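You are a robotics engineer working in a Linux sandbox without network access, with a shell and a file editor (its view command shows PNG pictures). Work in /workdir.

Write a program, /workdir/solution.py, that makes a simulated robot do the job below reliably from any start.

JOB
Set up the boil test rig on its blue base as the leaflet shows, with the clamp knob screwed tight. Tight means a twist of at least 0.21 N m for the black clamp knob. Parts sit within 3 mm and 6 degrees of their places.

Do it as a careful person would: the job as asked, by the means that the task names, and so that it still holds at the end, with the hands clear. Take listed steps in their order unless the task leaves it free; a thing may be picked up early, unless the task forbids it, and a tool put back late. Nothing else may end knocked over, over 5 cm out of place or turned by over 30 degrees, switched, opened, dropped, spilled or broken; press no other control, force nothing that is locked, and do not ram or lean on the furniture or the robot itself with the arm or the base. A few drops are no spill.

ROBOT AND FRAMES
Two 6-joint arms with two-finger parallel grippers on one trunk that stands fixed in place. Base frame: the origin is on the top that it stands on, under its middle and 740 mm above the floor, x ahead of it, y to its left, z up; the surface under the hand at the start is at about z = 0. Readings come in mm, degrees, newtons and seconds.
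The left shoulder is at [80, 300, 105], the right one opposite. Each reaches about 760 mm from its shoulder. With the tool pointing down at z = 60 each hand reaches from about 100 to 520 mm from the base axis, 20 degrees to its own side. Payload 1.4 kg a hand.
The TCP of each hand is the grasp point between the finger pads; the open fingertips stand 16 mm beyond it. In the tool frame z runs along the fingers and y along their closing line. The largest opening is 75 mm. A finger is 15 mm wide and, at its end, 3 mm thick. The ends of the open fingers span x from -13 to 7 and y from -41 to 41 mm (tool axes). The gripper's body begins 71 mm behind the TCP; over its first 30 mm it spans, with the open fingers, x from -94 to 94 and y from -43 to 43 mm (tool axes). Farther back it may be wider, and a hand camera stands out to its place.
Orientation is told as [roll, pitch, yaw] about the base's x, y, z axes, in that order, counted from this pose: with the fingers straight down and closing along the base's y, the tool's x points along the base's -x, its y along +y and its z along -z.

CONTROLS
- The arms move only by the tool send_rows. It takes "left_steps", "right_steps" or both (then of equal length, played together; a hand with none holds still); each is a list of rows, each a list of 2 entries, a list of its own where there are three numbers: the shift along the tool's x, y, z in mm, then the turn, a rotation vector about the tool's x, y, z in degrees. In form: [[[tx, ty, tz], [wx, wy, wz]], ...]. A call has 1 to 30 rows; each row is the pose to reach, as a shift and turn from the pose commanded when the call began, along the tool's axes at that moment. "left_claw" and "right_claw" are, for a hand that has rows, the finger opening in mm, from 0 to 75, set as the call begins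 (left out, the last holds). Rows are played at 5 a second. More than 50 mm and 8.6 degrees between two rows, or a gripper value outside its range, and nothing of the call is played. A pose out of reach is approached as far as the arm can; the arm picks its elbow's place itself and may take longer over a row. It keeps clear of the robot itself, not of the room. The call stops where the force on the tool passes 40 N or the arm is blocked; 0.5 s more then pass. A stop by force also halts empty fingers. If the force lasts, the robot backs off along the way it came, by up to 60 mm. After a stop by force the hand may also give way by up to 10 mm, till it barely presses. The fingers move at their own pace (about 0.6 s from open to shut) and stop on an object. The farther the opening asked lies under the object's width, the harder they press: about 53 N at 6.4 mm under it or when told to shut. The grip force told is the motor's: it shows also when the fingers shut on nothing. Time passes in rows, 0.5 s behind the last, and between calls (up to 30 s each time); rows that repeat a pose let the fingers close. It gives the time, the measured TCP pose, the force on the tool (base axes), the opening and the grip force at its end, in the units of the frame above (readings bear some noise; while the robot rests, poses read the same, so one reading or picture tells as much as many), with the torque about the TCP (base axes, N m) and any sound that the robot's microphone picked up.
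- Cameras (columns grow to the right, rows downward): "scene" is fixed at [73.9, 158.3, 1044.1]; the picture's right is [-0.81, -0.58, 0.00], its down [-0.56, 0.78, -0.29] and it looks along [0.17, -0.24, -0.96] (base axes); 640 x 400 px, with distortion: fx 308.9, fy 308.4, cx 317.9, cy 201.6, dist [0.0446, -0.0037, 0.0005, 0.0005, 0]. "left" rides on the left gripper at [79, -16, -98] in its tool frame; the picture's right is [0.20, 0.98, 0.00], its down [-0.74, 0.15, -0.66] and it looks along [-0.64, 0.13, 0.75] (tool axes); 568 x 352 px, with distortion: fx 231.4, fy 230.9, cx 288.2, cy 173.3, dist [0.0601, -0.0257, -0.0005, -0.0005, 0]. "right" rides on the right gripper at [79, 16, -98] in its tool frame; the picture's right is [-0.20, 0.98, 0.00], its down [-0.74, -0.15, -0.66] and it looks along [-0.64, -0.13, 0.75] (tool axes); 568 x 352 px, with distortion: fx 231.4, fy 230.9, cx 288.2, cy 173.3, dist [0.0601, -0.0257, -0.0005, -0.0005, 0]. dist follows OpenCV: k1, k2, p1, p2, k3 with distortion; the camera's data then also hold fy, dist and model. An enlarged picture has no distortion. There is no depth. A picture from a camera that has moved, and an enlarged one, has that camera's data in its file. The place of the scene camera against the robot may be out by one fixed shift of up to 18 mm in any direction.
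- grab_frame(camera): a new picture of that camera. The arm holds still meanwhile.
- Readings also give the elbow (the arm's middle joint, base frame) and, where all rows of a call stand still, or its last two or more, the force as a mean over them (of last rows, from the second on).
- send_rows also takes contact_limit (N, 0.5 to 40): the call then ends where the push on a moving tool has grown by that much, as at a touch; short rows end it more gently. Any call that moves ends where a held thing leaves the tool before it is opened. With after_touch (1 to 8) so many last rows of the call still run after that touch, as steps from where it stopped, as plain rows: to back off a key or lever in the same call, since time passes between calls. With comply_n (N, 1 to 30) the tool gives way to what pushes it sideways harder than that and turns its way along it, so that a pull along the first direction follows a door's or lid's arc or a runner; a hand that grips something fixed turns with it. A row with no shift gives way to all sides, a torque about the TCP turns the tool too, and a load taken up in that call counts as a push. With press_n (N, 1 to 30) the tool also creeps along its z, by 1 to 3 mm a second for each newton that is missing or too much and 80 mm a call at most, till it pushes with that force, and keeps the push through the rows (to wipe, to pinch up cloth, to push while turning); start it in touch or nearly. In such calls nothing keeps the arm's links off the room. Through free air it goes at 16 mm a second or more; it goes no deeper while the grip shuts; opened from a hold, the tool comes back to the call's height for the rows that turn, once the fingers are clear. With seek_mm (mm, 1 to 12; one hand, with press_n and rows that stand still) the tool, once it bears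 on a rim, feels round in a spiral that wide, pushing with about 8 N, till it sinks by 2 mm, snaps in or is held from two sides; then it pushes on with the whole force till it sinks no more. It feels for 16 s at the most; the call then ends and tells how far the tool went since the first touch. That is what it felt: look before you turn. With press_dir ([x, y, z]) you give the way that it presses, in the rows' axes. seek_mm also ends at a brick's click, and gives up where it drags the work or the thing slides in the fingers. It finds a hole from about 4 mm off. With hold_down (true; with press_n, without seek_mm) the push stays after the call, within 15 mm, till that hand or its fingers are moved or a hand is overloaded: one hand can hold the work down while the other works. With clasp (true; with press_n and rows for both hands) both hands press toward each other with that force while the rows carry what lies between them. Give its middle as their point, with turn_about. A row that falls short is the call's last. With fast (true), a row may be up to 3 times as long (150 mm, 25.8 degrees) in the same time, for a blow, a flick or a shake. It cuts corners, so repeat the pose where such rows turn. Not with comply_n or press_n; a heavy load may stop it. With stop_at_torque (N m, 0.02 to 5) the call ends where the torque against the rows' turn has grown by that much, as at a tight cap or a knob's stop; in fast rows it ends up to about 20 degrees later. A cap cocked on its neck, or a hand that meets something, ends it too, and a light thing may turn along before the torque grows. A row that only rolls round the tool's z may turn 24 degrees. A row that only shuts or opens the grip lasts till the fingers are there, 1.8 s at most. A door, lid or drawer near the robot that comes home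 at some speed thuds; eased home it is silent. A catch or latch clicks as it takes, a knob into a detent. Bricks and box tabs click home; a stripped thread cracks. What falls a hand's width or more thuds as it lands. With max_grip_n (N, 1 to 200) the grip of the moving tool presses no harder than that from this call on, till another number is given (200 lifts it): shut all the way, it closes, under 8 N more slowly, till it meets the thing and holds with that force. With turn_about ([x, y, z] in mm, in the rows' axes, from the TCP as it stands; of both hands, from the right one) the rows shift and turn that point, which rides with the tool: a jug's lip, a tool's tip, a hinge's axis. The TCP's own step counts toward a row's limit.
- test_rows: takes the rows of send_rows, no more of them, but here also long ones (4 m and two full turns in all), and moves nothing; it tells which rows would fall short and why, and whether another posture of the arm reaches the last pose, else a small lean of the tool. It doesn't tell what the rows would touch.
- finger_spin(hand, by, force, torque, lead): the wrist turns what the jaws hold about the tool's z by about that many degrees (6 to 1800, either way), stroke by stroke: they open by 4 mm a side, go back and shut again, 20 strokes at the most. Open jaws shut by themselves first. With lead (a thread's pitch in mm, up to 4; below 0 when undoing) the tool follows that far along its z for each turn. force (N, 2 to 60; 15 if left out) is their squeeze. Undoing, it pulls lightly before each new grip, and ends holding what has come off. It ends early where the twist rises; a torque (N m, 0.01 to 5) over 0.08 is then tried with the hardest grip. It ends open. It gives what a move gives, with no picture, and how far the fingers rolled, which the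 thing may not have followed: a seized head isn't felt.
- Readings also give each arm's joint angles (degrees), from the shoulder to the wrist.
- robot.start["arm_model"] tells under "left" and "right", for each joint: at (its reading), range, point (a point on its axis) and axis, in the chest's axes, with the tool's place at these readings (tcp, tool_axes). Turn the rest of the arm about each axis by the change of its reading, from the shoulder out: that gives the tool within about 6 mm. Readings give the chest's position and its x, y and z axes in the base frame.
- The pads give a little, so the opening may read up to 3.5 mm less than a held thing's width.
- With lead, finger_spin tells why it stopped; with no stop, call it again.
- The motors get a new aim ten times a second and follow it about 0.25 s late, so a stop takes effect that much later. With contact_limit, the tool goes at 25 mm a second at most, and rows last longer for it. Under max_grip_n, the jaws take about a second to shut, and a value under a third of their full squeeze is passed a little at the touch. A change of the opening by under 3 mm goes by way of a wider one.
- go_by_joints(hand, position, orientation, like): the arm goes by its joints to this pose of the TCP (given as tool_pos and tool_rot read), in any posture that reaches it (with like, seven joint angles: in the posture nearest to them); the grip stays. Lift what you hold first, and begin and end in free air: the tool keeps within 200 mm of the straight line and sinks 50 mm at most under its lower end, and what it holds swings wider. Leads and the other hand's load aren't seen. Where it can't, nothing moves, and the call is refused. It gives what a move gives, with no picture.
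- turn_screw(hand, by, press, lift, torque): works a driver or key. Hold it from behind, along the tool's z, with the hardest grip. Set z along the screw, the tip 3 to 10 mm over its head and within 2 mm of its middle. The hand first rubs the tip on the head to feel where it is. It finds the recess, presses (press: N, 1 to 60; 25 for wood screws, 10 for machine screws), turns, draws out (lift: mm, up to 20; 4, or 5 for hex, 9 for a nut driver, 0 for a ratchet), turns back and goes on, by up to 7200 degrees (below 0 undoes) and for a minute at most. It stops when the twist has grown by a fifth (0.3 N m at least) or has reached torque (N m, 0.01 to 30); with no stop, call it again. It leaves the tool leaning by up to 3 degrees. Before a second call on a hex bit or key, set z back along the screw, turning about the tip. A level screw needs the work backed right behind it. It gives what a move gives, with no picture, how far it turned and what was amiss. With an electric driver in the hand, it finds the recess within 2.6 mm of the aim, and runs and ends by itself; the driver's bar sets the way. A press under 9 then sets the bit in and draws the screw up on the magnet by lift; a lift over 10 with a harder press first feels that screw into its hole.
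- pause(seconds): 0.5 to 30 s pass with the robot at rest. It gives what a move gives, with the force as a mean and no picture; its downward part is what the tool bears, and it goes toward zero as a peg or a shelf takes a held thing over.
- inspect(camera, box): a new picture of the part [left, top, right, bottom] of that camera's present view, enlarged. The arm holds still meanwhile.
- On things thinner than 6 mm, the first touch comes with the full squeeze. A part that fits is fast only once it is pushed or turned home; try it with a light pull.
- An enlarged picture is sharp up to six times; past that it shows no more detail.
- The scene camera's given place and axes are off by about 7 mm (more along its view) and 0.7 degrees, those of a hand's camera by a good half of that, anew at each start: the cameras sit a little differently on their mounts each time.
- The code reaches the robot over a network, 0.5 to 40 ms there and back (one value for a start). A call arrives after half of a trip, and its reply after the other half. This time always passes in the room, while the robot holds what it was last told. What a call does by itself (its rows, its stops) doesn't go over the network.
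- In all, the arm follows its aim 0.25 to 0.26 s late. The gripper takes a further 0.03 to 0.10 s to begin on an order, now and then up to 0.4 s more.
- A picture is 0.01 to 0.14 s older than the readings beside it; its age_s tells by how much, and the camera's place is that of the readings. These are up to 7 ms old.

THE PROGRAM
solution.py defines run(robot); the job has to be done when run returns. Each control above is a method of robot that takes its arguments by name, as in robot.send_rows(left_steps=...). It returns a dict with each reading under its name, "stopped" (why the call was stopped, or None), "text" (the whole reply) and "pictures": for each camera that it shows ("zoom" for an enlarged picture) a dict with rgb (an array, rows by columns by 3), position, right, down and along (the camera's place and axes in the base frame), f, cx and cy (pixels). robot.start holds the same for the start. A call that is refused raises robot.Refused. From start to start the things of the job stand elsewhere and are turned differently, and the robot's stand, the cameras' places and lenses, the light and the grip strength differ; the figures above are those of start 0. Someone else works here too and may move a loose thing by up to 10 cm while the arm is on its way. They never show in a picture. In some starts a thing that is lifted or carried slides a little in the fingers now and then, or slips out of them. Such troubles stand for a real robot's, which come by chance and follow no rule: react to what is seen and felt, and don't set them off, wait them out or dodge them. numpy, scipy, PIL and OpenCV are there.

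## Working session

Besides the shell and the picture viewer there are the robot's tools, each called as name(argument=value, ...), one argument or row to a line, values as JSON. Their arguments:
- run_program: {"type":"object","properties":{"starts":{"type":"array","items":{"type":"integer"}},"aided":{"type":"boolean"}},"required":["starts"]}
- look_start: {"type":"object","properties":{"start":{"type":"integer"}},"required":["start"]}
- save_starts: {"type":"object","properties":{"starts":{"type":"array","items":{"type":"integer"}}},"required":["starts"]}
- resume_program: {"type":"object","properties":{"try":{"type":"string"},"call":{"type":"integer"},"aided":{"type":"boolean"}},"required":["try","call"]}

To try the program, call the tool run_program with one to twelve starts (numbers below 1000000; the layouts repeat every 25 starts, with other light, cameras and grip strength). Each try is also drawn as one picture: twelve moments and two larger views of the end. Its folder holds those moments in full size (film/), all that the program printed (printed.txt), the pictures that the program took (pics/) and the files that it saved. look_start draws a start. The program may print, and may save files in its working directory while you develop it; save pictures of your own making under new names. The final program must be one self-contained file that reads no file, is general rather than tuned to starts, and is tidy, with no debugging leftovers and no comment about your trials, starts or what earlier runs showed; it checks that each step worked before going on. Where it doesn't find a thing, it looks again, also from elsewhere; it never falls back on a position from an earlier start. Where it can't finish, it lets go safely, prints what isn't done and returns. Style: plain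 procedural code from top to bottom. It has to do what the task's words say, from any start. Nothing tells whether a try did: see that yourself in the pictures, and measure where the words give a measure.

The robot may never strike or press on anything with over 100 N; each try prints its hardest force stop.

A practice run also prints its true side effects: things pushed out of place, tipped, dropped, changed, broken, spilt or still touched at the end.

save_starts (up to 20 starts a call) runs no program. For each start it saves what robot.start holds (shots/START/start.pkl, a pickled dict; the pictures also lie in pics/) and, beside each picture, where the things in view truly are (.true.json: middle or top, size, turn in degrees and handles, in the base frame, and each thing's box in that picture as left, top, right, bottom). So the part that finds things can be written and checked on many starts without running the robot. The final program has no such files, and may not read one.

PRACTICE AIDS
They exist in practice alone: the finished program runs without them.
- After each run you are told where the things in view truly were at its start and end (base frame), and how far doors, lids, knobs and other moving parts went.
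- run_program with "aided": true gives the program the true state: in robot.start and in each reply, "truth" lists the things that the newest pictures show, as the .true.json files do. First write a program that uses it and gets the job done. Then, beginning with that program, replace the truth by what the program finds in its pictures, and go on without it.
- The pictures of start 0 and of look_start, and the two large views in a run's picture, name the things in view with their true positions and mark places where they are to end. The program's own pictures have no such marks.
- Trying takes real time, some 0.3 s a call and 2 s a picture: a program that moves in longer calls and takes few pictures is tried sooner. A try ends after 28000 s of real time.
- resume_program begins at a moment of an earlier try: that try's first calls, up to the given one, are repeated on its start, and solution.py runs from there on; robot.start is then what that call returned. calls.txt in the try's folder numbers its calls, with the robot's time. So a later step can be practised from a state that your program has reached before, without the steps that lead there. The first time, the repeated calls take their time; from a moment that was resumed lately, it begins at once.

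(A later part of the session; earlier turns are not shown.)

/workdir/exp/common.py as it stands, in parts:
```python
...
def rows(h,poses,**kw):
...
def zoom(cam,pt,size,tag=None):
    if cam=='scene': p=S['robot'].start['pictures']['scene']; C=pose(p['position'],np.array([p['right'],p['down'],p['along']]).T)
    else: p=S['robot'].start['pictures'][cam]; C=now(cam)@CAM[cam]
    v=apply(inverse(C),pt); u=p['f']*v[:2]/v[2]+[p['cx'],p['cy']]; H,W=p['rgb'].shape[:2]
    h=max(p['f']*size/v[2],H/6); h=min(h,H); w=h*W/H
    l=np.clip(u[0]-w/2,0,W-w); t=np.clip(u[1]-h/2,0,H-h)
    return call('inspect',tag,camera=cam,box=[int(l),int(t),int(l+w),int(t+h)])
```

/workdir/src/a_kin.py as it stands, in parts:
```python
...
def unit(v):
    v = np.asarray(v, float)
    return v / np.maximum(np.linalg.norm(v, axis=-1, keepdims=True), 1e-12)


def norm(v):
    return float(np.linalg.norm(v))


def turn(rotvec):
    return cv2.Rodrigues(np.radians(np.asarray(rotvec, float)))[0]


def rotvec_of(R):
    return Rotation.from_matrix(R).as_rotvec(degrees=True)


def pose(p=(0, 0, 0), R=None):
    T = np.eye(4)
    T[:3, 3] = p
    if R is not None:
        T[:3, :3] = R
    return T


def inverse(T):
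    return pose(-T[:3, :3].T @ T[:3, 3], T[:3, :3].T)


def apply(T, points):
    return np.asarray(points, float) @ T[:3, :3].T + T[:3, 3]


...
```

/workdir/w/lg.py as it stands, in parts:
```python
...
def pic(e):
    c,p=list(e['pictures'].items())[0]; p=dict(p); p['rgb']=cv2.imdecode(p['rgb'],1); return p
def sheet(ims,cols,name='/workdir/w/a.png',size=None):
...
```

View /workdir/w/a.png

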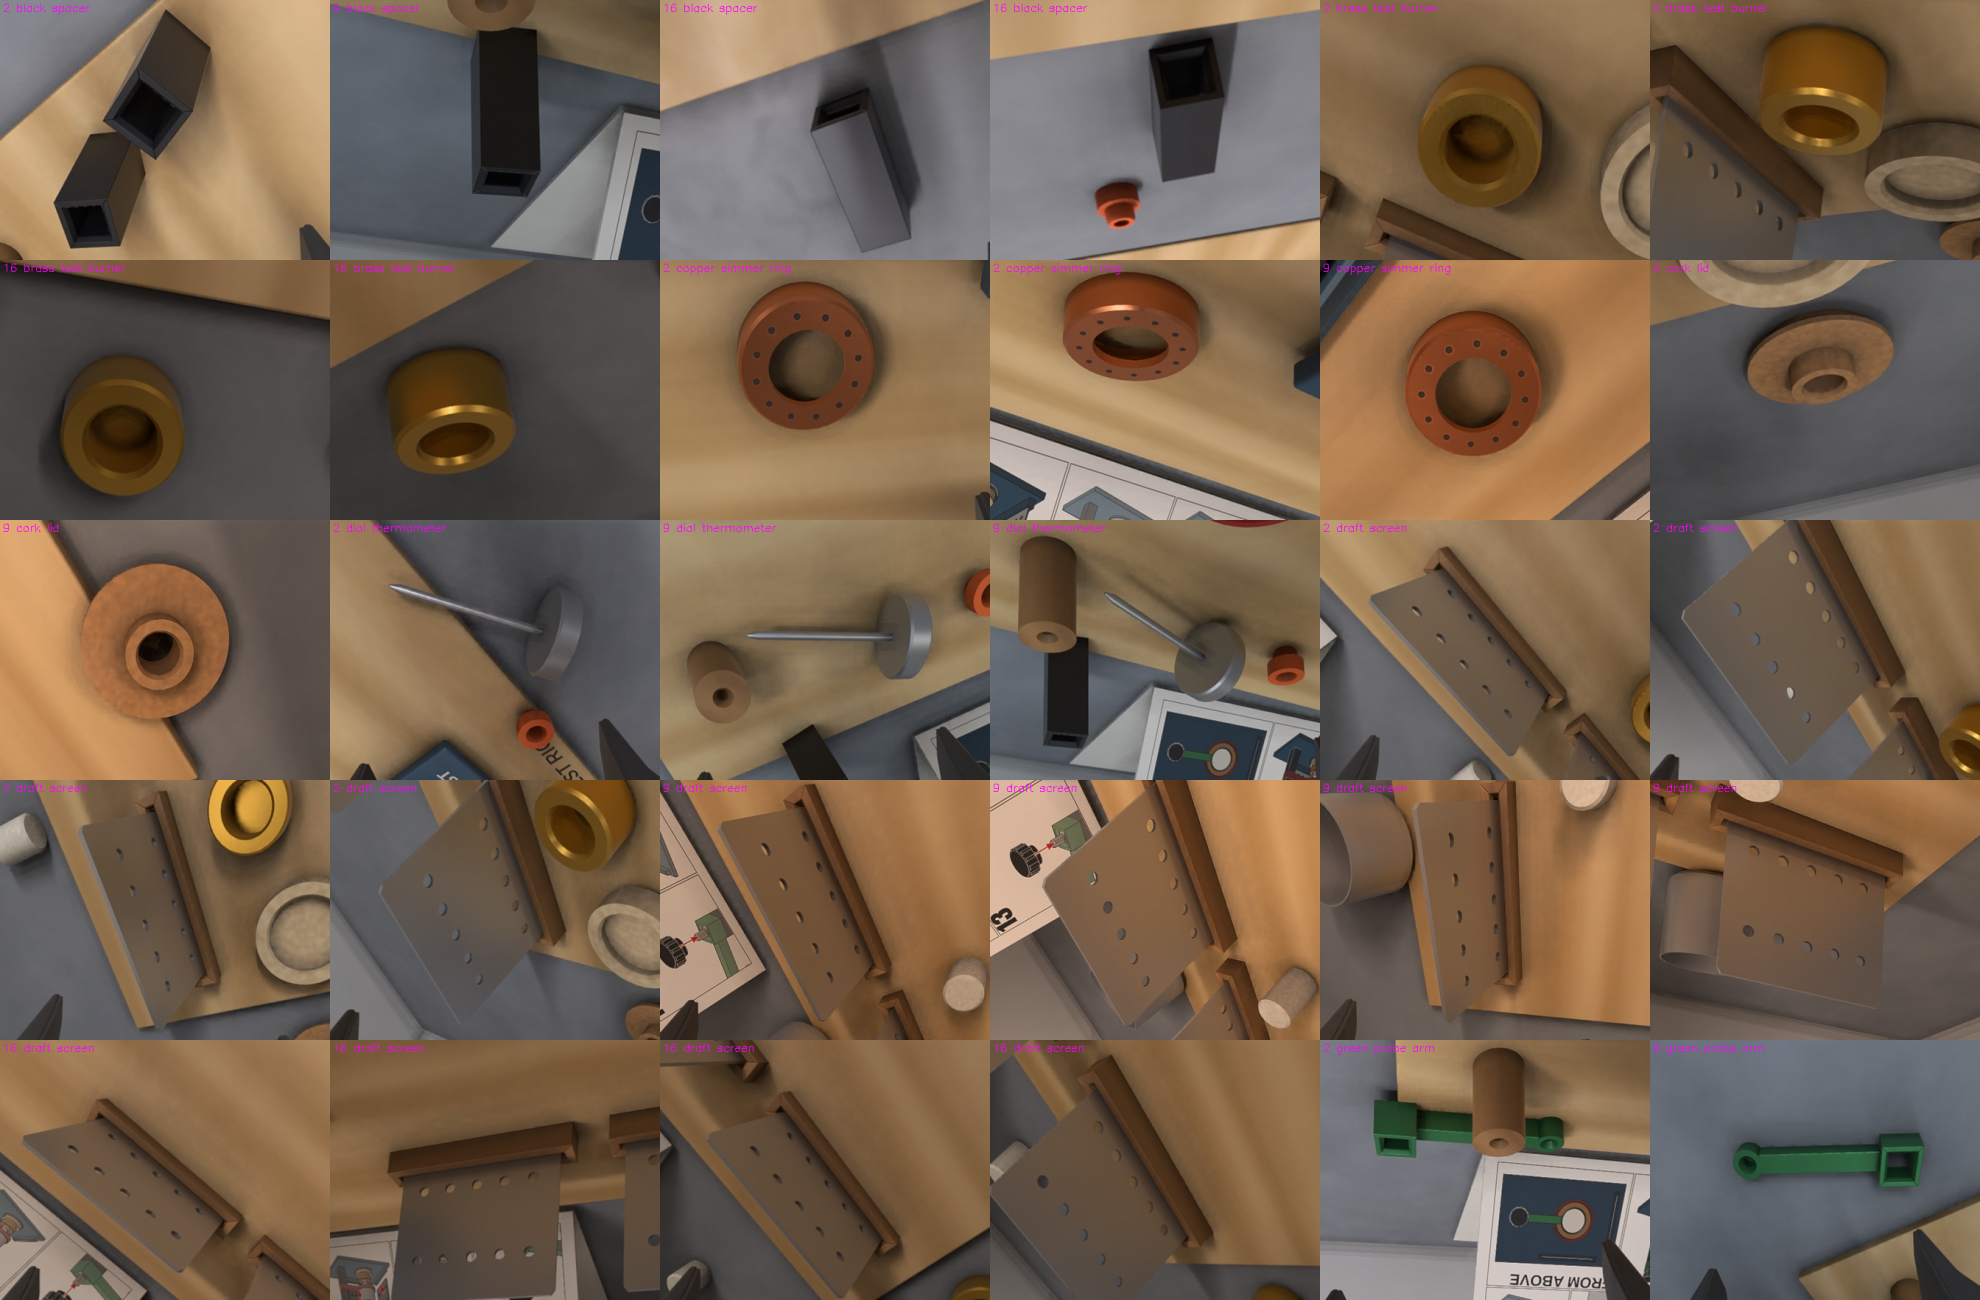

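View /workdir/w/b.png

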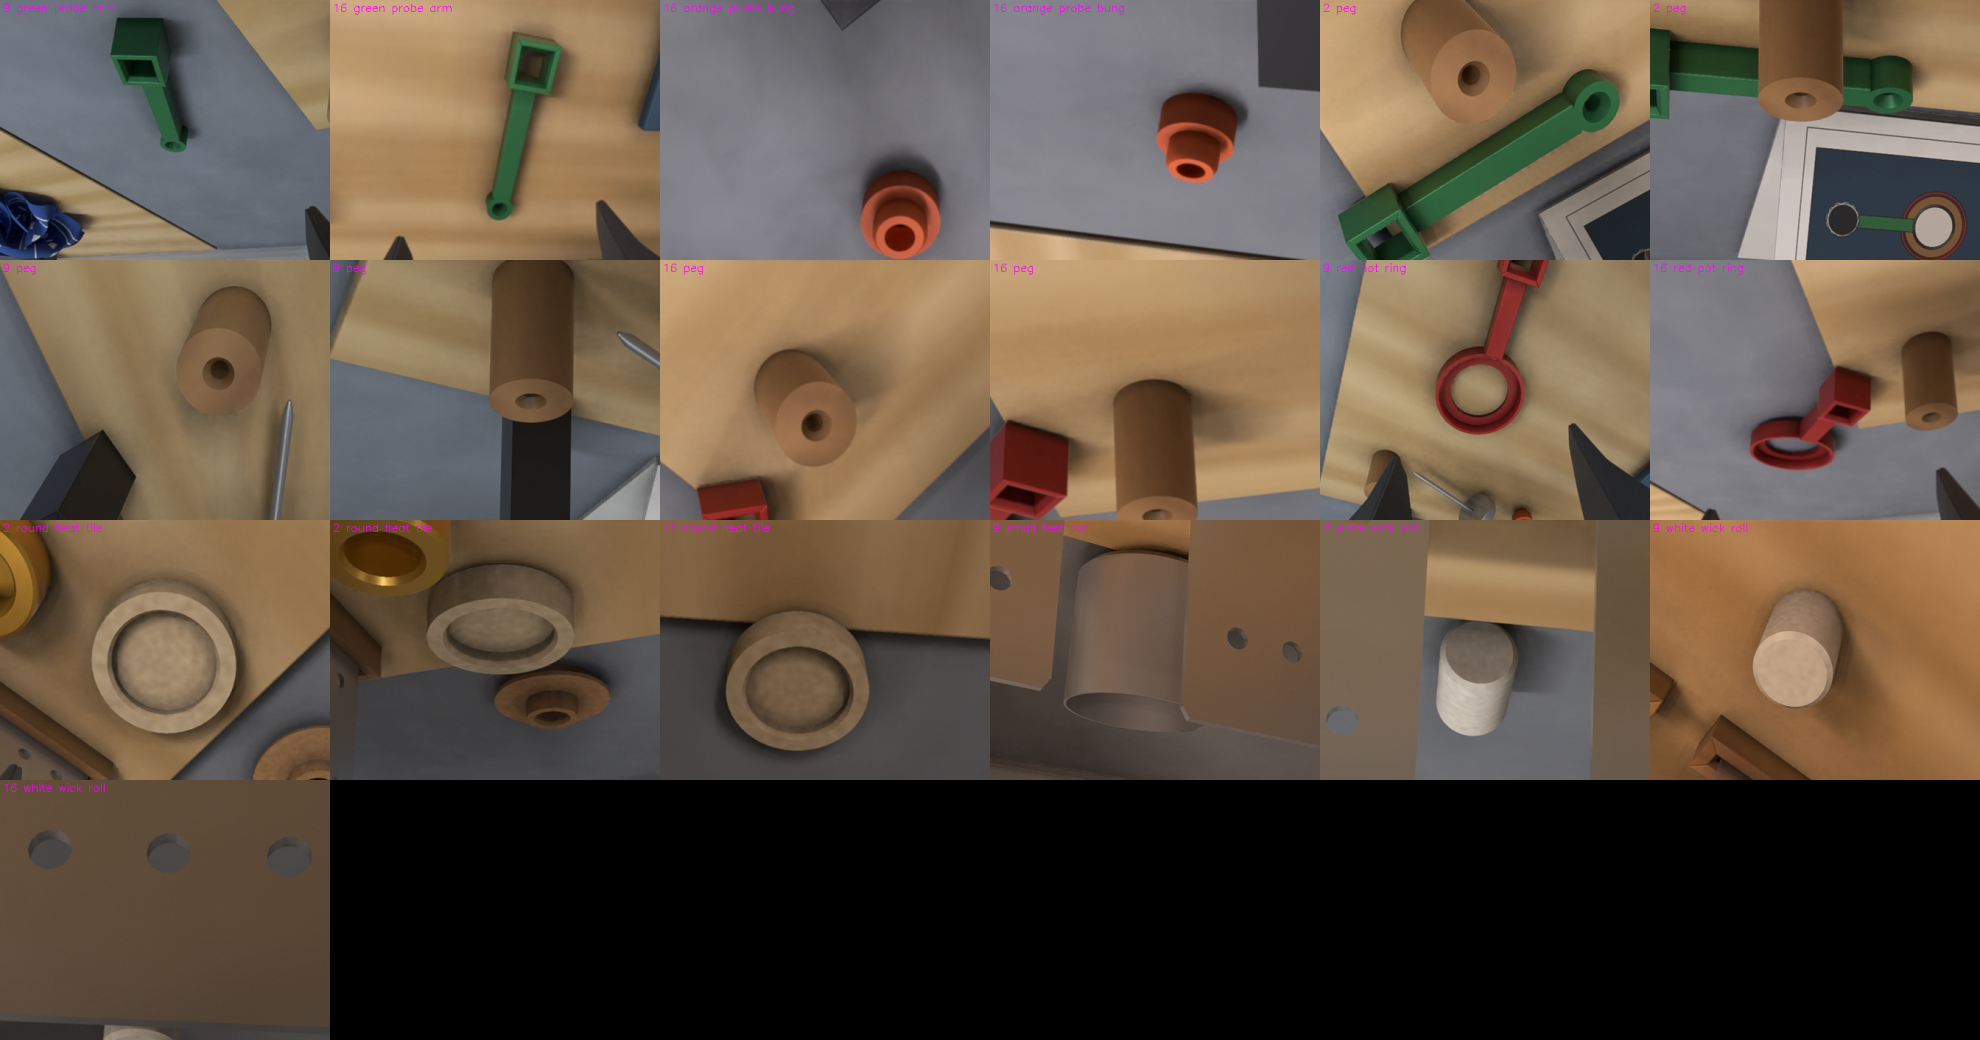

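```bash
cd /workdir; cat > src/b_mesh.py <<'E'


# ---------------------------------------------------------------- meshes

def loft(rings, closed=False):
    """A solid through a row of outlines with equally many points; capped, or closed on itself like a tyre."""
    rings = np.asarray(rings, float)
    m, n = rings.shape[:2]
    i, j = np.meshgrid(np.arange(m if closed else m - 1), np.arange(n), indexing="ij")
    a, b, c, d = (((i + di) % m * n + (j + dj) % n).ravel() for di, dj in ((0, 0), (0, 1), (1, 1), (1, 0)))
    faces = [np.stack([a, b, c], 1), np.stack([a, c, d], 1)]
    if not closed:
        k = np.arange(1, n - 1)
        faces += [np.stack([0 * k, k + 1, k], 1), np.stack([0 * k, k, k + 1], 1) + (m - 1) * n]
    return rings.reshape(-1, 3), np.vstack(faces)


def lathe(profile, at=(0, 0), closed=False, sides=40):
    """Turn a profile of (radius, height) about an upright axis."""
    a = np.arange(sides) * 2 * math.pi / sides
    grow = 1 + (1 - math.cos(math.pi / sides)) * 2 / 3
    return loft([np.stack([at[0] + grow * r * np.cos(a), at[1] + grow * r * np.sin(a), z + 0 * a], 1)
                 for r, z in profile], closed)


def prism(profile, at=(0, 0), closed=False):
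    """A solid of rectangular sections (half length in x, half length in y, height)."""
    return loft([[(at[0] + sx * hx, at[1] + sy * hy, z) for sx, sy in ((1, 1), (-1, 1), (-1, -1), (1, -1))]
                 for hx, hy, z in profile], closed)


def square(profile, at=(0, 0), closed=False):
    return prism([(h, h, z) for h, z in profile], at, closed)


def placed(T, solid):
    return apply(T, solid[0]), solid[1]


def mesh(*solids):
    """Join solids and list their edges with the two faces at each."""
    starts = np.cumsum([0] + [len(v) for v, _ in solids])
    V = np.vstack([v for v, _ in solids])
    F = np.vstack([f + s for (_, f), s in zip(solids, starts)])
    N = unit(np.cross(V[F[:, 1]] - V[F[:, 0]], V[F[:, 2]] - V[F[:, 0]]))
    ends = np.sort(np.stack([F, np.roll(F, -1, 1)], 2).reshape(-1, 2), 1)
    order = np.lexsort(ends.T)
    ends, sides = ends[order][::2], (order // 3).reshape(-1, 2)
    bend = (N[sides[:, 0]] * N[sides[:, 1]]).sum(1)
    real = bend < 0.99999
    middle = (V.min(0) + V.max(0)) / 2
    return {"V": V, "F": F, "N": N, "D": (N * V[F[:, 0]]).sum(1), "ends": ends[real], "sides": sides[real],
            "bend": bend[real], "middle": middle, "radius": np.linalg.norm(V - middle, axis=1).max()}


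def hidden(shape, eye, points, margin=0.5):
    """Which points does the shape hide from the eye? All in the shape's own frame."""
    rays = points - eye
    to_middle = shape["middle"] - eye
    along = np.clip(rays @ to_middle / (rays * rays).sum(1), 0, 1)
    near = np.flatnonzero(np.linalg.norm(along[:, None] * rays - to_middle, axis=1) < shape["radius"])
    result = np.zeros(len(points), bool)
    height = shape["N"] @ eye - shape["D"]
    front = height > 0
    if len(near) and front.any():
        a, b, c = (shape["V"][shape["F"][front]] - eye).transpose(1, 0, 2)
        rays = rays[near].astype(np.float32)
        walls = [rays @ np.cross(u, v).astype(np.float32).T for u, v in ((b, a), (c, b), (a, c))]
        i, j = np.nonzero((walls[0] >= 0) & (walls[1] >= 0) & (walls[2] >= 0))
        slope = (rays[i] * shape["N"][front][j]).sum(1)
        reach = -height[front][j] / np.minimum(slope, -1e-9)
        result[near[i[(1 - reach) * np.linalg.norm(rays[i], axis=1) > margin]]] = True
    return result


def edge_points(shape, eye, count, sharp=0.85):
    """Points spread along the edges that show from the eye: place, direction, and whether it is an outline."""
    front = (shape["N"] @ eye > shape["D"])[shape["sides"]]
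    outline = front[:, 0] != front[:, 1]
    use = np.flatnonzero(outline | (front[:, 0] & (shape["bend"] < sharp)))
    a, b = shape["V"][shape["ends"][use]].transpose(1, 0, 2)
    length = np.linalg.norm(np.cross(b - a, unit(a - eye)), axis=1) + 1e-9
    total = np.cumsum(length)
    spots = (np.arange(count) + 0.5) * total[-1] / count
    k = np.searchsorted(total, spots)
    points = b[k] - ((total[k] - spots) / length[k])[:, None] * (b - a)[k]
    seen = ~hidden(shape, eye, points)
    return points[seen], unit(b - a)[k][seen], outline[use][k][seen]
E
cat > src/c_fit.py <<'E'


# ---------------------------------------------------------------- pictures and edge fitting
# A picture keeps its lens data and its tones on a log scale, so that edges count alike in light and shade.

LOG_TONE = np.log(np.arange(256) + 20.0).astype(np.float32)


def picture_of(shot):
    rgb = np.ascontiguousarray(shot["rgb"])
    return {"rgb": rgb, "tone": cv2.GaussianBlur(LOG_TONE[rgb], (0, 0), 0.7), "f": float(shot["f"]),
            "centre": np.array([shot["cx"], shot["cy"]], float), "size": np.array(rgb.shape[1::-1])}


def project(pic, points):
    return pic["f"] * points[..., :2] / np.maximum(points[..., 2:], 1.0) + pic["centre"]


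def in_frame(pic, points, border=3):
    uv = project(pic, points)
    return (points[..., 2] > 15) & (uv >= border).all(-1) & (uv < pic["size"] - 1 - border).all(-1)


def sample(image, uv):
    return cv2.remap(image, uv.astype(np.float32), None, cv2.INTER_LINEAR, borderMode=cv2.BORDER_REPLICATE)


def visible_edges(pic, shape, T, count, blockers=()):
    """The shape's edge points that the picture shows; T and the blockers' poses are in the camera's frame."""
    points, ways, outline = edge_points(shape, inverse(T)[:3, 3], count)
    seen = apply(T, points)
    keep = in_frame(pic, seen)
    for other, To in blockers:
        back = inverse(To)
        keep[keep] = ~hidden(other, back[:3, 3], apply(back, seen[keep]))
    return points[keep], ways[keep], outline[keep]


def edge_normals(pic, T, points, ways):
    seen = apply(T, points)
    uv = project(pic, seen)
    along = unit(project(pic, seen + 0.1 * ways @ T[:3, :3].T) - uv)
    return uv, np.stack([-along[:, 1], along[:, 0]], 1), along


def edge_strength(pic, uv, across, along, offsets):
    """How sharply the tone changes across each edge at each offset, less what changes along it."""
    spots = uv[:, None] + offsets[None, :, None] * across[:, None]

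    def tone(a, b):
        return sample(pic["tone"], spots + (a * across + b * along)[:, None])

    corners = tone(1, 1.5), tone(1, -1.5), tone(-1, 1.5), tone(-1, -1.5)
    step = np.linalg.norm(corners[0] + corners[1] - corners[2] - corners[3] + tone(1, 0) - tone(-1, 0), axis=2) / 3
    drift = np.linalg.norm(corners[0] - corners[1] + corners[2] - corners[3], axis=2) / 3
    return np.maximum(step - drift, 0)


def edge_candidates(pic, uv, across, along, reach):
    """For each point, the offsets of the edges found across it and how much each counts (0 to 1)."""
    offsets = np.arange(-reach - 1, reach + 2.0)
    g = edge_strength(pic, uv, across, along, offsets)
    before, here, after = g[:, :-2], g[:, 1:-1], g[:, 2:]
    peak = (here > before) & (here >= after)
    exact = offsets[1:-1] + np.clip(0.5 * (after - before) / np.maximum(2 * here - before - after, 1e-6), -0.5, 0.5)
    weight = np.where(peak, here ** 2 / (here ** 2 + 0.06 ** 2), 0) * (0.5 + 0.5 * here / (here.max(1, keepdims=True) + 1e-6))
    best = np.argsort(-weight, 1)[:, :5]
    return np.take_along_axis(exact, best, 1), np.take_along_axis(weight, best, 1)


def match(found, weight, offset, spread):
    """Each point's distance to the edge that best explains it, and the trust in that."""
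    likely = weight * np.exp(-0.5 * ((found - offset[:, None]) / spread) ** 2)
    total = likely.sum(1)
    return (likely * found).sum(1) / np.maximum(total, 1e-9) - offset, total / (total + 0.15)


def motion_rows(pic, T, points, across, middle):
    """Pixels that each point moves across its edge per mm and degree of the shape's own motion."""
    seen = apply(T, points)
    flat = seen[:, :2] / seen[:, 2:]
    pull = np.column_stack([across, -(across * flat).sum(1)]) * (pic["f"] / seen[:, 2:]) @ T[:3, :3]
    return np.hstack([pull, np.radians(np.cross(points - middle, pull))])


def nudge(step, middle):
    R = turn(step[3:])
    return pose(middle + step[:3] - R @ middle, R)


def nudge_of(T, middle):
    return np.concatenate([apply(T, middle) - middle, rotvec_of(T[:3, :3])])


def fit_pose(shape, T, sights, prior, reach=(10, 5, 2.5), count=320):
    """Move a shape from T till its edges lie on those in the pictures.

    sights holds (picture, camera pose, blockers); prior is the information (6 x 6) that holds the shape
    to T, on its own axes. Gives the pose, the share of edges found and the information the pictures add.
    """
    start, middle = T, shape["middle"]
    share, told = 0.0, np.zeros((6, 6))
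    for pixels in reach:
        data = []
        for pic, C, blockers in sights:
            back = inverse(C)
            points, ways, outline = visible_edges(pic, shape, back @ T, count, [(m, back @ To) for m, To in blockers])
            if len(points) > 5:
                uv, across, along = edge_normals(pic, back @ T, points, ways)
                data.append((motion_rows(pic, back @ T, points, across, middle), np.where(outline, 1.0, 0.7),
                             *edge_candidates(pic, uv, across, along, math.ceil(max(1.5 * pixels, 4)))))
        if not data:
            return T, 0.0, told
        J, worth = np.vstack([d[0] for d in data]), np.concatenate([d[1] for d in data])
        found, weight = np.vstack([d[2] for d in data]), np.vstack([d[3] for d in data])
        gone, step = nudge_of(inverse(start) @ T, middle), np.zeros(6)
        for spread in pixels * np.array([0.8, 0.8, 0.65, 0.5, 0.4, 0.4]):
            miss, trust = match(found, weight, J @ step, spread)
            w = trust * worth / (POINTS_PER_CLUE * max(spread, 1.0) ** 2)
            told = J.T @ (J * w[:, None])
            step += np.linalg.solve(told + prior, J.T @ (w * miss) - prior @ (gone + step))
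        share = float((weight * np.exp(-0.5 * ((found - (J @ step)[:, None]) / 1.3) ** 2)).max(1) @ worth / worth.sum())
        T = T @ nudge(step, middle)
    return T, share, told


POINTS_PER_CLUE = 6.0


def held_by(mm, degrees):
    return np.diag(1.0 / np.concatenate([np.broadcast_to(mm, 3), np.broadcast_to(degrees, 3)]) ** 2)
E
cat > w/dev.py <<'E'
import sys,glob,pickle,time,os
for _f in sorted(glob.glob('/workdir/src/[a-y]_*.py')): exec(compile(open(_f).read(),_f,'exec'))
np.set_printoptions(precision=2,suppress=True,linewidth=200)
def load(n,s=None): return pickle.load(open(glob.glob('/workdir/runs/%03d_start%s/log.pkl'%(n,'*' if s is None else s))[0],'rb'))
def shot(e):
    c,p=list(e['pictures'].items())[0]; p=dict(p); p['rgb']=cv2.imdecode(p['rgb'],1); return p
def campose(p): return pose(p['position'],Rotation.from_matrix(np.array([p['right'],p['down'],p['along']]).T).as_matrix())
def sheet(ims,cols,name='/workdir/w/a.png',size=None):
    size=size or (ims[0].shape[1],ims[0].shape[0])
    ims=[cv2.resize(i,size,interpolation=cv2.INTER_AREA) if (i.shape[1],i.shape[0])!=size else i for i in ims]
    while len(ims)%cols: ims.append(np.zeros_like(ims[0]))
    cv2.imwrite(name,np.vstack([np.hstack(ims[i:i+cols]) for i in range(0,len(ims),cols)])[...,::-1])
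def gam(im,g=0.6): return (255*(im/255.)**g).astype(np.uint8)
def overlay(pic,items,scale=1,count=900,g=0.7,blockers=(),text=None,im=None):
    if im is None: im=cv2.resize(gam(pic['rgb'],g),None,fx=scale,fy=scale,interpolation=cv2.INTER_CUBIC)
    for k,(m,T) in enumerate(items):
        P,_,o=visible_edges(pic,m,T,count,blockers)
        for u,oo in zip((project(pic,apply(T,P))+0.5)*scale-0.5,o):
            x,y=int(round(u[0])),int(round(u[1])); im[y,x]=[(255,0,255),(0,255,0),(255,255,0),(0,255,255)][k%4] 
    if text: cv2.putText(im,text,(3,14),0,0.45,(255,255,255),1)
    return im
E
cd w; python3 -c "
from dev import *
import json
p=json.load(open('/workdir/runs/005_start8/pics/014_zoom.json')); C=campose(p); print(p)
K=np.array([[p['f'],0,p['cx']],[0,p['f'],p['cy']],[0,0,1]])
obj=np.array([[-67,100,7],[67,100,7],[67,-100,7.]]); uv=np.array([[50,607-397],[226,489-397],[498,657-397.]])
def bp(u,z):
    d=C[:3,:3]@np.array([(u[0]-p['cx'])/p['f'],(u[1]-p['cy'])/p['f'],1]); return C[:3,3]+d*(z-C[2,3])/d[2]
off=np.mean([bp(u,16)-o for u,o in zip(uv,obj)],0); print([bp(u,16)-off for u in uv])
for n,u,z in [('ringL',(174,613),20),('ringR',(295,613),20),('ringT',(234,571),20),('ringB',(234,652),20),('postfoot',(366,707),17),('pf2',(342,697),17),('pf3',(381,693),17),('s1',(72,584),29),('s1',(85,591),29),('s1',(208,492),29),('s1',(219,498),29),('s2',(240,503),29),('s2',(251,496),29),('s2',(387,577),29)]: print(n,bp((u[0],u[1]-397),z)-off)
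L=load(7,21); E=[e for e in L if e['tag']]
sheet([gam(shot(e)['rgb']) for e in E[:4]+E[36:38]],2)
"
```

```text
{'position': [-240.9, -493.3, 787.1], 'right': [0.6824, -0.731, 0.0], 'down': [-0.4921, -0.4594, -0.7395], 'along': [0.5405, 0.5046, -0.6732], 'f': 2101.6, 'cx': 311.7, 'cy': 204.5, 'age_s': 0.086}
[array([-68.63, 100.49,   7.  ]), array([ 68.54, 101.87,   7.  ]), array([  67.09, -102.37,    7.  ])]
ringL [-28.92  44.53  11.  ]
ringR [15.59 -3.14 11.  ]
ringT [17.49 44.89 11.  ]
ringB [-28.52  -0.48  11.  ]
postfoot [ -9.11 -76.83   8.  ]
pf2 [-12.17 -62.86   8.  ]
pf3 [  3.82 -75.69   8.  ]
s1 [-56.95  94.16  20.  ]
s1 [-55.98  84.84  20.  ]
s1 [48.59 95.99 20.  ]
s1 [49.06 87.63 20.  ]
s2 [54.01 75.83 20.  ]
s2 [62.71 75.63 20.  ]
s2 [ 63.56 -26.58  20.  ]
```

View /workdir/w/a.png

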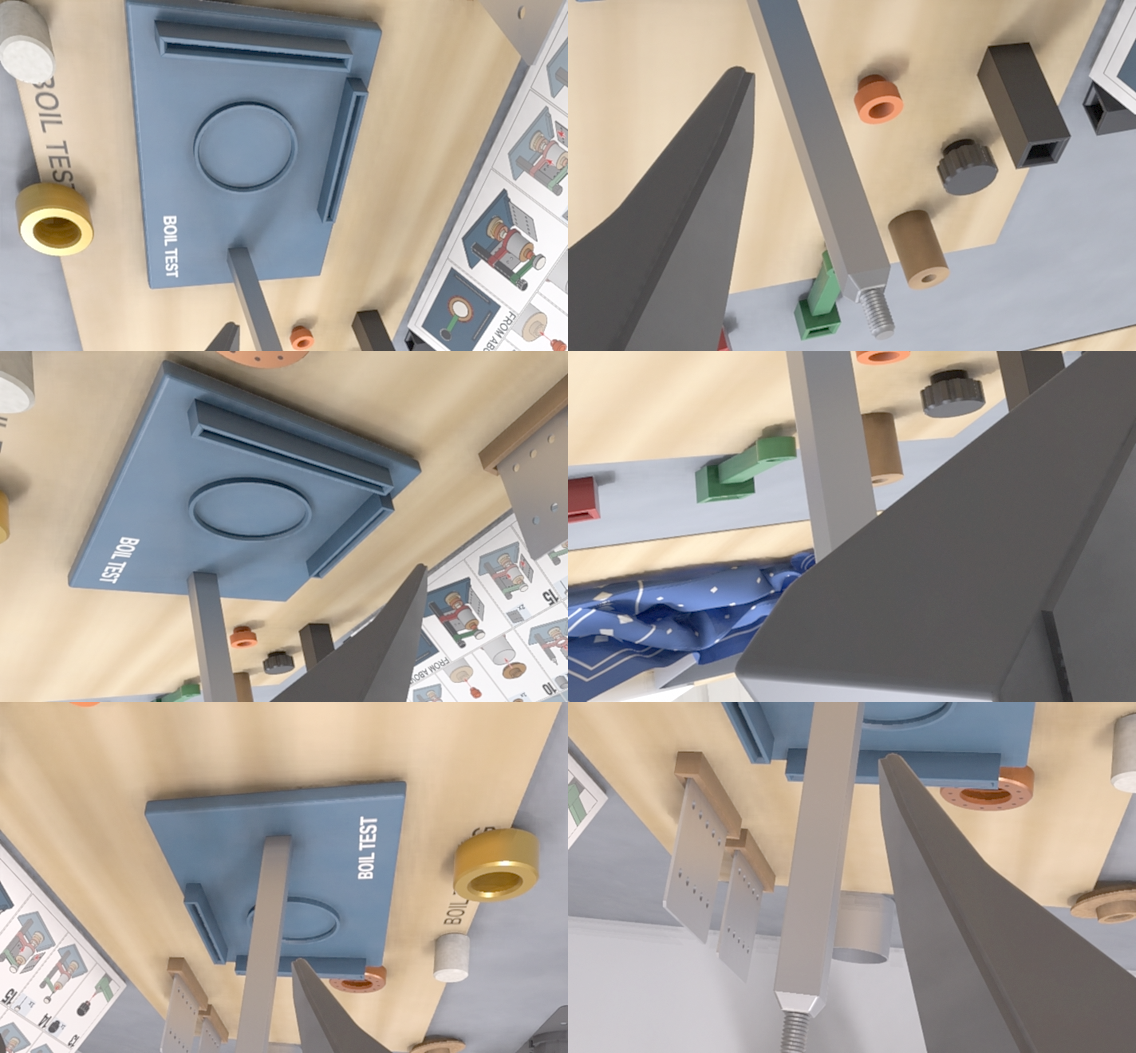

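```bash
cd /workdir; cat >> src/c_fit.py <<'E'


def edge_maps(pic, shrink):
    """For eight directions, how much of an edge runs that way at each pixel of the shrunk picture."""
    if ("edges", shrink) not in pic:
        tone = cv2.resize(pic["tone"], None, fx=1 / shrink, fy=1 / shrink, interpolation=cv2.INTER_AREA)
        gx, gy = (cv2.Sobel(tone, cv2.CV_32F, dx, 1 - dx, scale=0.25) for dx in (1, 0))
        xx, xy, yy = (gx * gx).sum(2), (gx * gy).sum(2), (gy * gy).sum(2)
        power = np.hypot(xx - yy, 2 * xy)
        way, strength = np.arctan2(2 * xy, xx - yy), power / (power + 0.08 ** 2)
        maps = []
        for k in range(8):
            here = strength * np.maximum(np.cos(way - k * math.pi / 4), 0) ** 2
            maps.append((cv2.GaussianBlur(here, (0, 0), 0.8) - 0.6 * cv2.blur(here, (13, 13))).astype(np.float32))
        pic["edges", shrink] = maps
    return pic["edges", shrink]


def window(image, left, top, width, height):
    """A part of the image, filled up with zeros beyond its border."""
    if left >= 0 and top >= 0 and left + width <= image.shape[1] and top + height <= image.shape[0]:
        return image[top:top + height, left:left + width]
    part = np.zeros((height, width) + image.shape[2:], image.dtype)
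    x0, y0, x1, y1 = max(left, 0), max(top, 0), min(left + width, image.shape[1]), min(top + height, image.shape[0])
    if x1 > x0 and y1 > y0:
        part[y0 - top:y1 - top, x0 - left:x1 - left] = image[y0:y1, x0:x1]
    return part


def best_shifts(pic, shape, T, pixels, shrink=2, most=3, count=160):
    """Slide the shape's edges over the picture; the best shifts as (score, shift in pixels)."""
    points, ways, outline = edge_points(shape, inverse(T)[:3, 3], count)
    ahead = apply(T, points)[:, 2] > 15
    if ahead.sum() < 8:
        return []
    uv, across, _ = edge_normals(pic, T, points[ahead], ways[ahead])
    maps, r = edge_maps(pic, shrink), int(pixels / shrink)
    kinds = np.round(np.arctan2(across[:, 1], across[:, 0]) * 8 / math.pi).astype(int) % 8
    worth = np.where(outline[ahead], 1.0, 0.6)
    score = np.zeros((2 * r + 1, 2 * r + 1), np.float32)
    for (x, y), kind, w in zip(np.round((uv + 0.5) / shrink - 0.5).astype(int) - r, kinds, worth / worth.sum()):
        score += np.float32(w) * window(maps[kind], x, y, 2 * r + 1, 2 * r + 1)
    peaks = np.argwhere(score == cv2.dilate(score, np.ones((7, 7))))
    peaks = peaks[np.argsort(-score[peaks[:, 0], peaks[:, 1]])[:most]]
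    return [(float(score[y, x]), shrink * np.array([x - r, y - r], float)) for y, x in peaks]
E
cat >> w/dev.py <<'E'
def edge_samples(shape,eye,count,sharp=0.85):
    front=(shape["N"]@eye>shape["D"])[shape["sides"]]; outline=front[:,0]!=front[:,1]
    use=np.flatnonzero(outline|(front[:,0]&(shape["bend"]<sharp)))
    a,b=shape["V"][shape["ends"][use]].transpose(1,0,2)
    length=np.linalg.norm(np.cross(b-a,unit(a-eye)),axis=1)+1e-9; total=np.cumsum(length)
    spots=(np.arange(count)+0.5)*total[-1]/count; k=np.searchsorted(total,spots); t=(total[k]-spots)/length[k]
    P=b[k]-t[:,None]*(b-a)[k]; seen=~hidden(shape,eye,P)
    return shape['ends'][use][k][seen],t[seen],P[seen],unit(b-a)[k][seen]
def fit_shape(build,par,free,views,reach=(6,4,3,2,1.5,1.5),count=900,sig=1.5,pp=None):
    """views: list of [T_cam_obj,[pics],blockers]; par dict; updates in place"""
    p0=dict(par)
    for px in reach:
        m=build(par); dV=[]
        for k in free: dV.append((build({**par,k:par[k]+0.01})['V']-m['V'])/0.01)
        dV=np.array(dV); n=len(free); D=[]
        for v in views:
            T=v[0]; rows=[]
            for pic in v[1]:
                e,t,P,W=edge_samples(m,inverse(T)[:3,3],count); keep=in_frame(pic,apply(T,P))
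                for o,To in (v[2] if len(v)>2 else []):
                    b=inverse(To); keep&=~hidden(o,b[:3,3],apply(b@T,P))
                if keep.sum()<5: continue
                e,t,P,W=e[keep],t[keep],P[keep],W[keep]
                uv,ac,al=edge_normals(pic,T,P,W); J=motion_rows(pic,T,P,ac,m['middle'])
                dP=dV[:,e[:,1]]*(1-t)[None,:,None]+dV[:,e[:,0]]*t[None,:,None]
                rows.append((J,np.einsum('kni,ni->nk',dP,J[:,:3]),*edge_candidates(pic,uv,ac,al,math.ceil(max(1.5*px,4)))))
            D.append([np.concatenate(x) for x in zip(*rows)] if rows else None)
        x=np.zeros(n+6*len(views))
        for sp in px*np.array([.8,.8,.65,.5,.5,.5]):
            H=np.eye(len(x))*1e-2; g=np.zeros(len(x)); H[:n,:n]=np.eye(n)/sig**2; g[:n]=-(np.array([par[k]-p0[k] for k in free])+x[:n])/sig**2
            for i,d in enumerate(D):
                if d is None: continue
                idx=np.r_[0:n,n+6*i:n+6*i+6]; J=np.hstack([d[1],d[0]])
                miss,tr=match(d[2],d[3],J@x[idx],sp); w=tr/(3*max(sp,1)**2)
                H[np.ix_(idx,idx)]+=J.T@(J*w[:,None]); g[idx]+=J.T@(w*miss)
                if pp is not None: H[np.ix_(idx[n:],idx[n:])]+=pp; g[idx[n:]]-=pp@x[idx[n:]]
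            x+=np.linalg.solve(H,g)
        for i,k in enumerate(free): par[k]+=x[i]
        for i,v in enumerate(views): v[0]=v[0]@nudge(x[n+6*i:n+6*i+6],m['middle'])
    sd=np.sqrt(np.diag(np.linalg.inv(H)))
    print(' '.join('%s=%.2f(%.2f)'%(k,par[k],s) for k,s in zip(free,sd)))
def swing(pic,T,mid,duv):
    v=apply(T,mid); w=v+np.r_[duv*v[2]/pic['f'],0]; ax=np.cross(unit(v),unit(w))
    return pose(R=turn(np.degrees(ax)))@T
def rough(pic,m,T,px=70,sights=None,prior=None,most=3,shrink=3,reach=(16,10,5,2.5)):
    best=None
    for sc,d in best_shifts(pic,m,T,px,shrink,most):
        r=fit_pose(m,swing(pic,T,m['middle'],d),sights or [(pic,np.eye(4),[])],held_by(15,4) if prior is None else prior,reach)
        if best is None or r[1]>best[1]: best=r
    return best
E
cat > w/fb.py <<'E'
from dev import *
def build(p):
    g=type('g',(),p)
    return mesh(prism([(67-g.cb,100-g.cb,0),(67,100,g.cb),(67,100,g.h-g.c),(67-g.c,100-g.c,g.h)]),
      lathe([(g.ri,g.h),(g.ro,g.h),(g.ro,g.rh),(g.ri+g.rc,g.rh),(g.ri,g.rh-g.rcz)],(g.x,g.y),True),
      square([(g.pw,g.h),(g.pw,g.ph),(g.pt,g.ph2)],(g.px,g.py)),
      lathe([(g.sr,g.ph2),(g.sr,g.sh-1),(g.sr-1,g.sh)],(g.px,g.py),sides=16),
      prism([(g.il,g.iw,g.h),(g.ol,g.ow,g.h),(g.ol,g.ow,g.th),(g.ml,g.mw,g.th),(g.il,g.iw,g.th-g.tc)],(g.ax,g.ay),True),
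      prism([(g.iw,g.il,g.h),(g.ow,g.ol,g.h),(g.ow,g.ol,g.th),(g.mw,g.ml,g.th),(g.iw,g.il,g.th-g.tc)],(g.bx,g.by),True))
par=dict(cb=.5,h=8,c=1,ri=29,ro=32,rh=12,rc=1,rcz=1,x=-5,y=20,pw=7,ph=166,pt=4,ph2=170,px=-5,py=-70,sr=4,sh=186,il=47,iw=1.5,ol=51,ow=4.5,th=20,ml=49,mw=3,tc=2,ax=-5,ay=88,bx=58,by=22)
if __name__=='__main__':
    L=load(7,21); E=[e for e in L if e['tag']]
    B=pose([314,-20,9]); m=build(par); views=[]; t=time.time(); meta=[]
    for a,b in zip(E[:-1:2],E[1::2]):
        sa,sb=shot(a),shot(b); pa,pb=picture_of(sa),picture_of(sb)
        T=inverse(campose(sa))@B
        T,sh,_=rough(pa,m,T)
        views.append([T,[pa,pb]]); meta.append((a['kw']['camera'],a['state'],campose(sa),a['cmd'])); print('%.2f'%sh,end=' ')
    print(time.time()-t)
    fit_shape(build,par,list(par),views,reach=(8,6,4,3,2,2,1.5,1.5))
    m=build(par)
    res=[fit_pose(m,v[0],[(p,np.eye(4),[]) for p in v[1]],held_by(15,4),(4,2.5),700) for v in views]
    print(['%.2f'%r[1] for r in res])
    pickle.dump((par,res,meta),open('base.pkl','wb'))
    sheet([overlay(p,[(m,views[i][0])],1.6,2500) for i in (0,18) for p in views[i][1]],2)
E
cd w; python3 fb.py
```

```text
0.65 0.64 0.63 0.67 0.62 0.64 0.53 0.63 0.58 0.58 0.63 0.62 0.66 0.63 0.64 0.62 0.51 0.63 0.58 0.63 0.63 0.61 0.64 0.65 0.66 0.59 0.62 0.62 0.65 0.58 0.66 0.51 1.4856300354003906
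cb=0.66(0.41) h=9.09(0.40) c=0.04(0.02) ri=30.73(0.04) ro=29.74(0.03) rh=11.39(0.40) rc=-1.04(0.06) rcz=3.00(0.15) x=-4.69(0.03) y=22.08(0.04) pw=7.01(0.01) ph=169.42(0.41) pt=3.99(1.50) ph2=168.18(0.42) px=-5.06(0.04) py=-68.28(0.10) sr=3.69(0.05) sh=183.50(0.42) il=49.63(0.12) iw=2.04(0.06) ol=50.25(0.05) ow=4.85(0.02) th=23.72(0.40) ml=48.32(0.11) mw=2.69(0.03) tc=0.96(0.19) ax=-4.96(0.06) ay=88.20(0.05) bx=55.37(0.03) by=22.12(0.08)
['0.80', '0.77', '0.78', '0.82', '0.75', '0.80', '0.66', '0.73', '0.75', '0.70', '0.76', '0.75', '0.77', '0.79', '0.81', '0.81', '0.58', '0.70', '0.70', '0.75', '0.73', '0.67', '0.75', '0.76', '0.76', '0.67', '0.72', '0.74', '0.75', '0.64', '0.75', '0.54']
```

View /workdir/w/a.png

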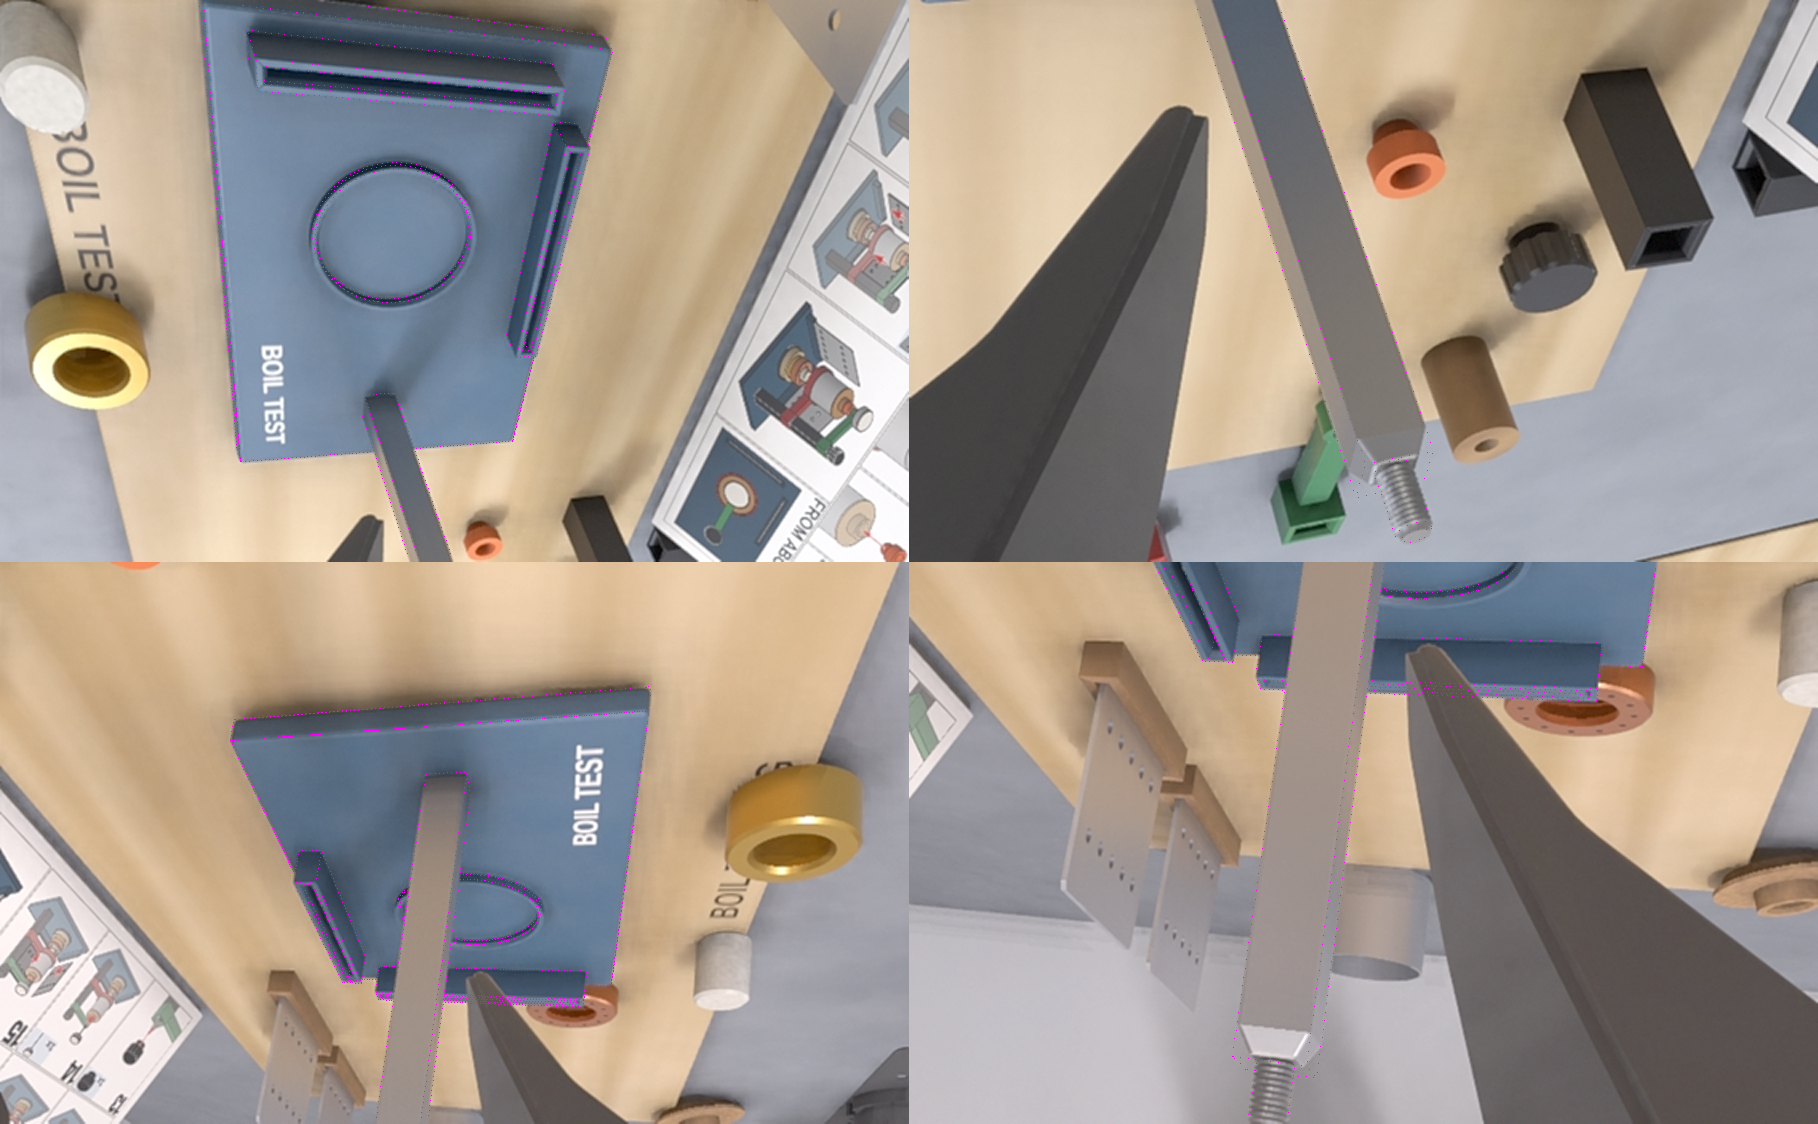

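```bash
cd /workdir/w; cat > fb2.py <<'E'
from fb import *
_,res,meta=pickle.load(open('base.pkl','rb'))
L=load(7,21); E=[e for e in L if e['tag']]
views=[[r[0],[picture_of(shot(a)),picture_of(shot(b))]] for r,a,b in zip(res,E[:-1:2],E[1::2])]
par=dict(cb=1,h=10,c=1,ri=29,ro=32,rh=13,rc=1,rcz=1,x=-5,y=22,pw=7,ph=163,pt=4.2,ph2=169,px=-5,py=-68,sr=3.7,sh=186,il=47,iw=1.8,ol=50.3,ow=4.8,th=24,ml=48.5,mw=3,tc=2,ax=-5,ay=88,bx=55,by=22)
fit_shape(build,par,[k for k in par if k not in('cb','c','rc','rcz','tc','il','iw','ri')],views,reach=(6,4,3,2,2,1.5,1.5),sig=.7)
fit_shape(build,par,[k for k in par if k not in('cb',)],views,reach=(2,1.5,1.5),sig=.3)
m=build(par)
res=[fit_pose(m,v[0],[(p,np.eye(4),[]) for p in v[1]],held_by(15,4),(4,2.5),700) for v in views]
print(['%.2f'%r[1] for r in res])
pickle.dump((par,res,meta),open('base2.pkl','wb'))
sheet([overlay(views[0][1][0],[(m,views[0][0])],4,3500)[80:880,900:1700],overlay(views[0][1][1],[(m,views[0][0])],4,2500)[600:1400,800:1600]],2)
E
python3 fb2.py
```

```text
h=10.22(0.05) ro=29.26(0.05) rh=11.27(0.06) x=-4.68(0.03) y=22.13(0.05) pw=7.00(0.01) ph=162.60(0.21) pt=4.35(0.08) ph2=167.64(0.10) px=-4.97(0.04) py=-68.57(0.10) sr=3.66(0.05) sh=182.69(0.13) ol=50.23(0.05) ow=4.97(0.02) th=24.19(0.06) ml=50.29(0.09) mw=2.68(0.03) ax=-4.98(0.06) ay=88.36(0.05) bx=55.16(0.03) by=22.01(0.08)
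h=9.43(0.05) c=0.08(0.02) ri=29.20(0.05) ro=30.00(0.04) rh=11.62(0.07) rc=1.01(0.07) rcz=0.98(0.27) x=-4.88(0.04) y=21.79(0.05) pw=7.01(0.01) ph=162.94(0.18) pt=4.47(0.07) ph2=168.10(0.10) px=-5.08(0.04) py=-68.25(0.09) sr=3.69(0.04) sh=183.12(0.12) il=47.18(0.14) iw=1.80(0.05) ol=50.22(0.05) ow=4.87(0.02) th=23.94(0.05) ml=50.28(0.09) mw=2.69(0.02) tc=2.02(0.14) ax=-4.95(0.05) ay=88.14(0.04) bx=55.36(0.03) by=22.11(0.08)
['0.82', '0.77', '0.81', '0.86', '0.78', '0.83', '0.68', '0.75', '0.77', '0.71', '0.78', '0.78', '0.79', '0.81', '0.83', '0.84', '0.61', '0.72', '0.74', '0.78', '0.72', '0.68', '0.78', '0.77', '0.78', '0.70', '0.73', '0.74', '0.76', '0.65', '0.76', '0.55']
```

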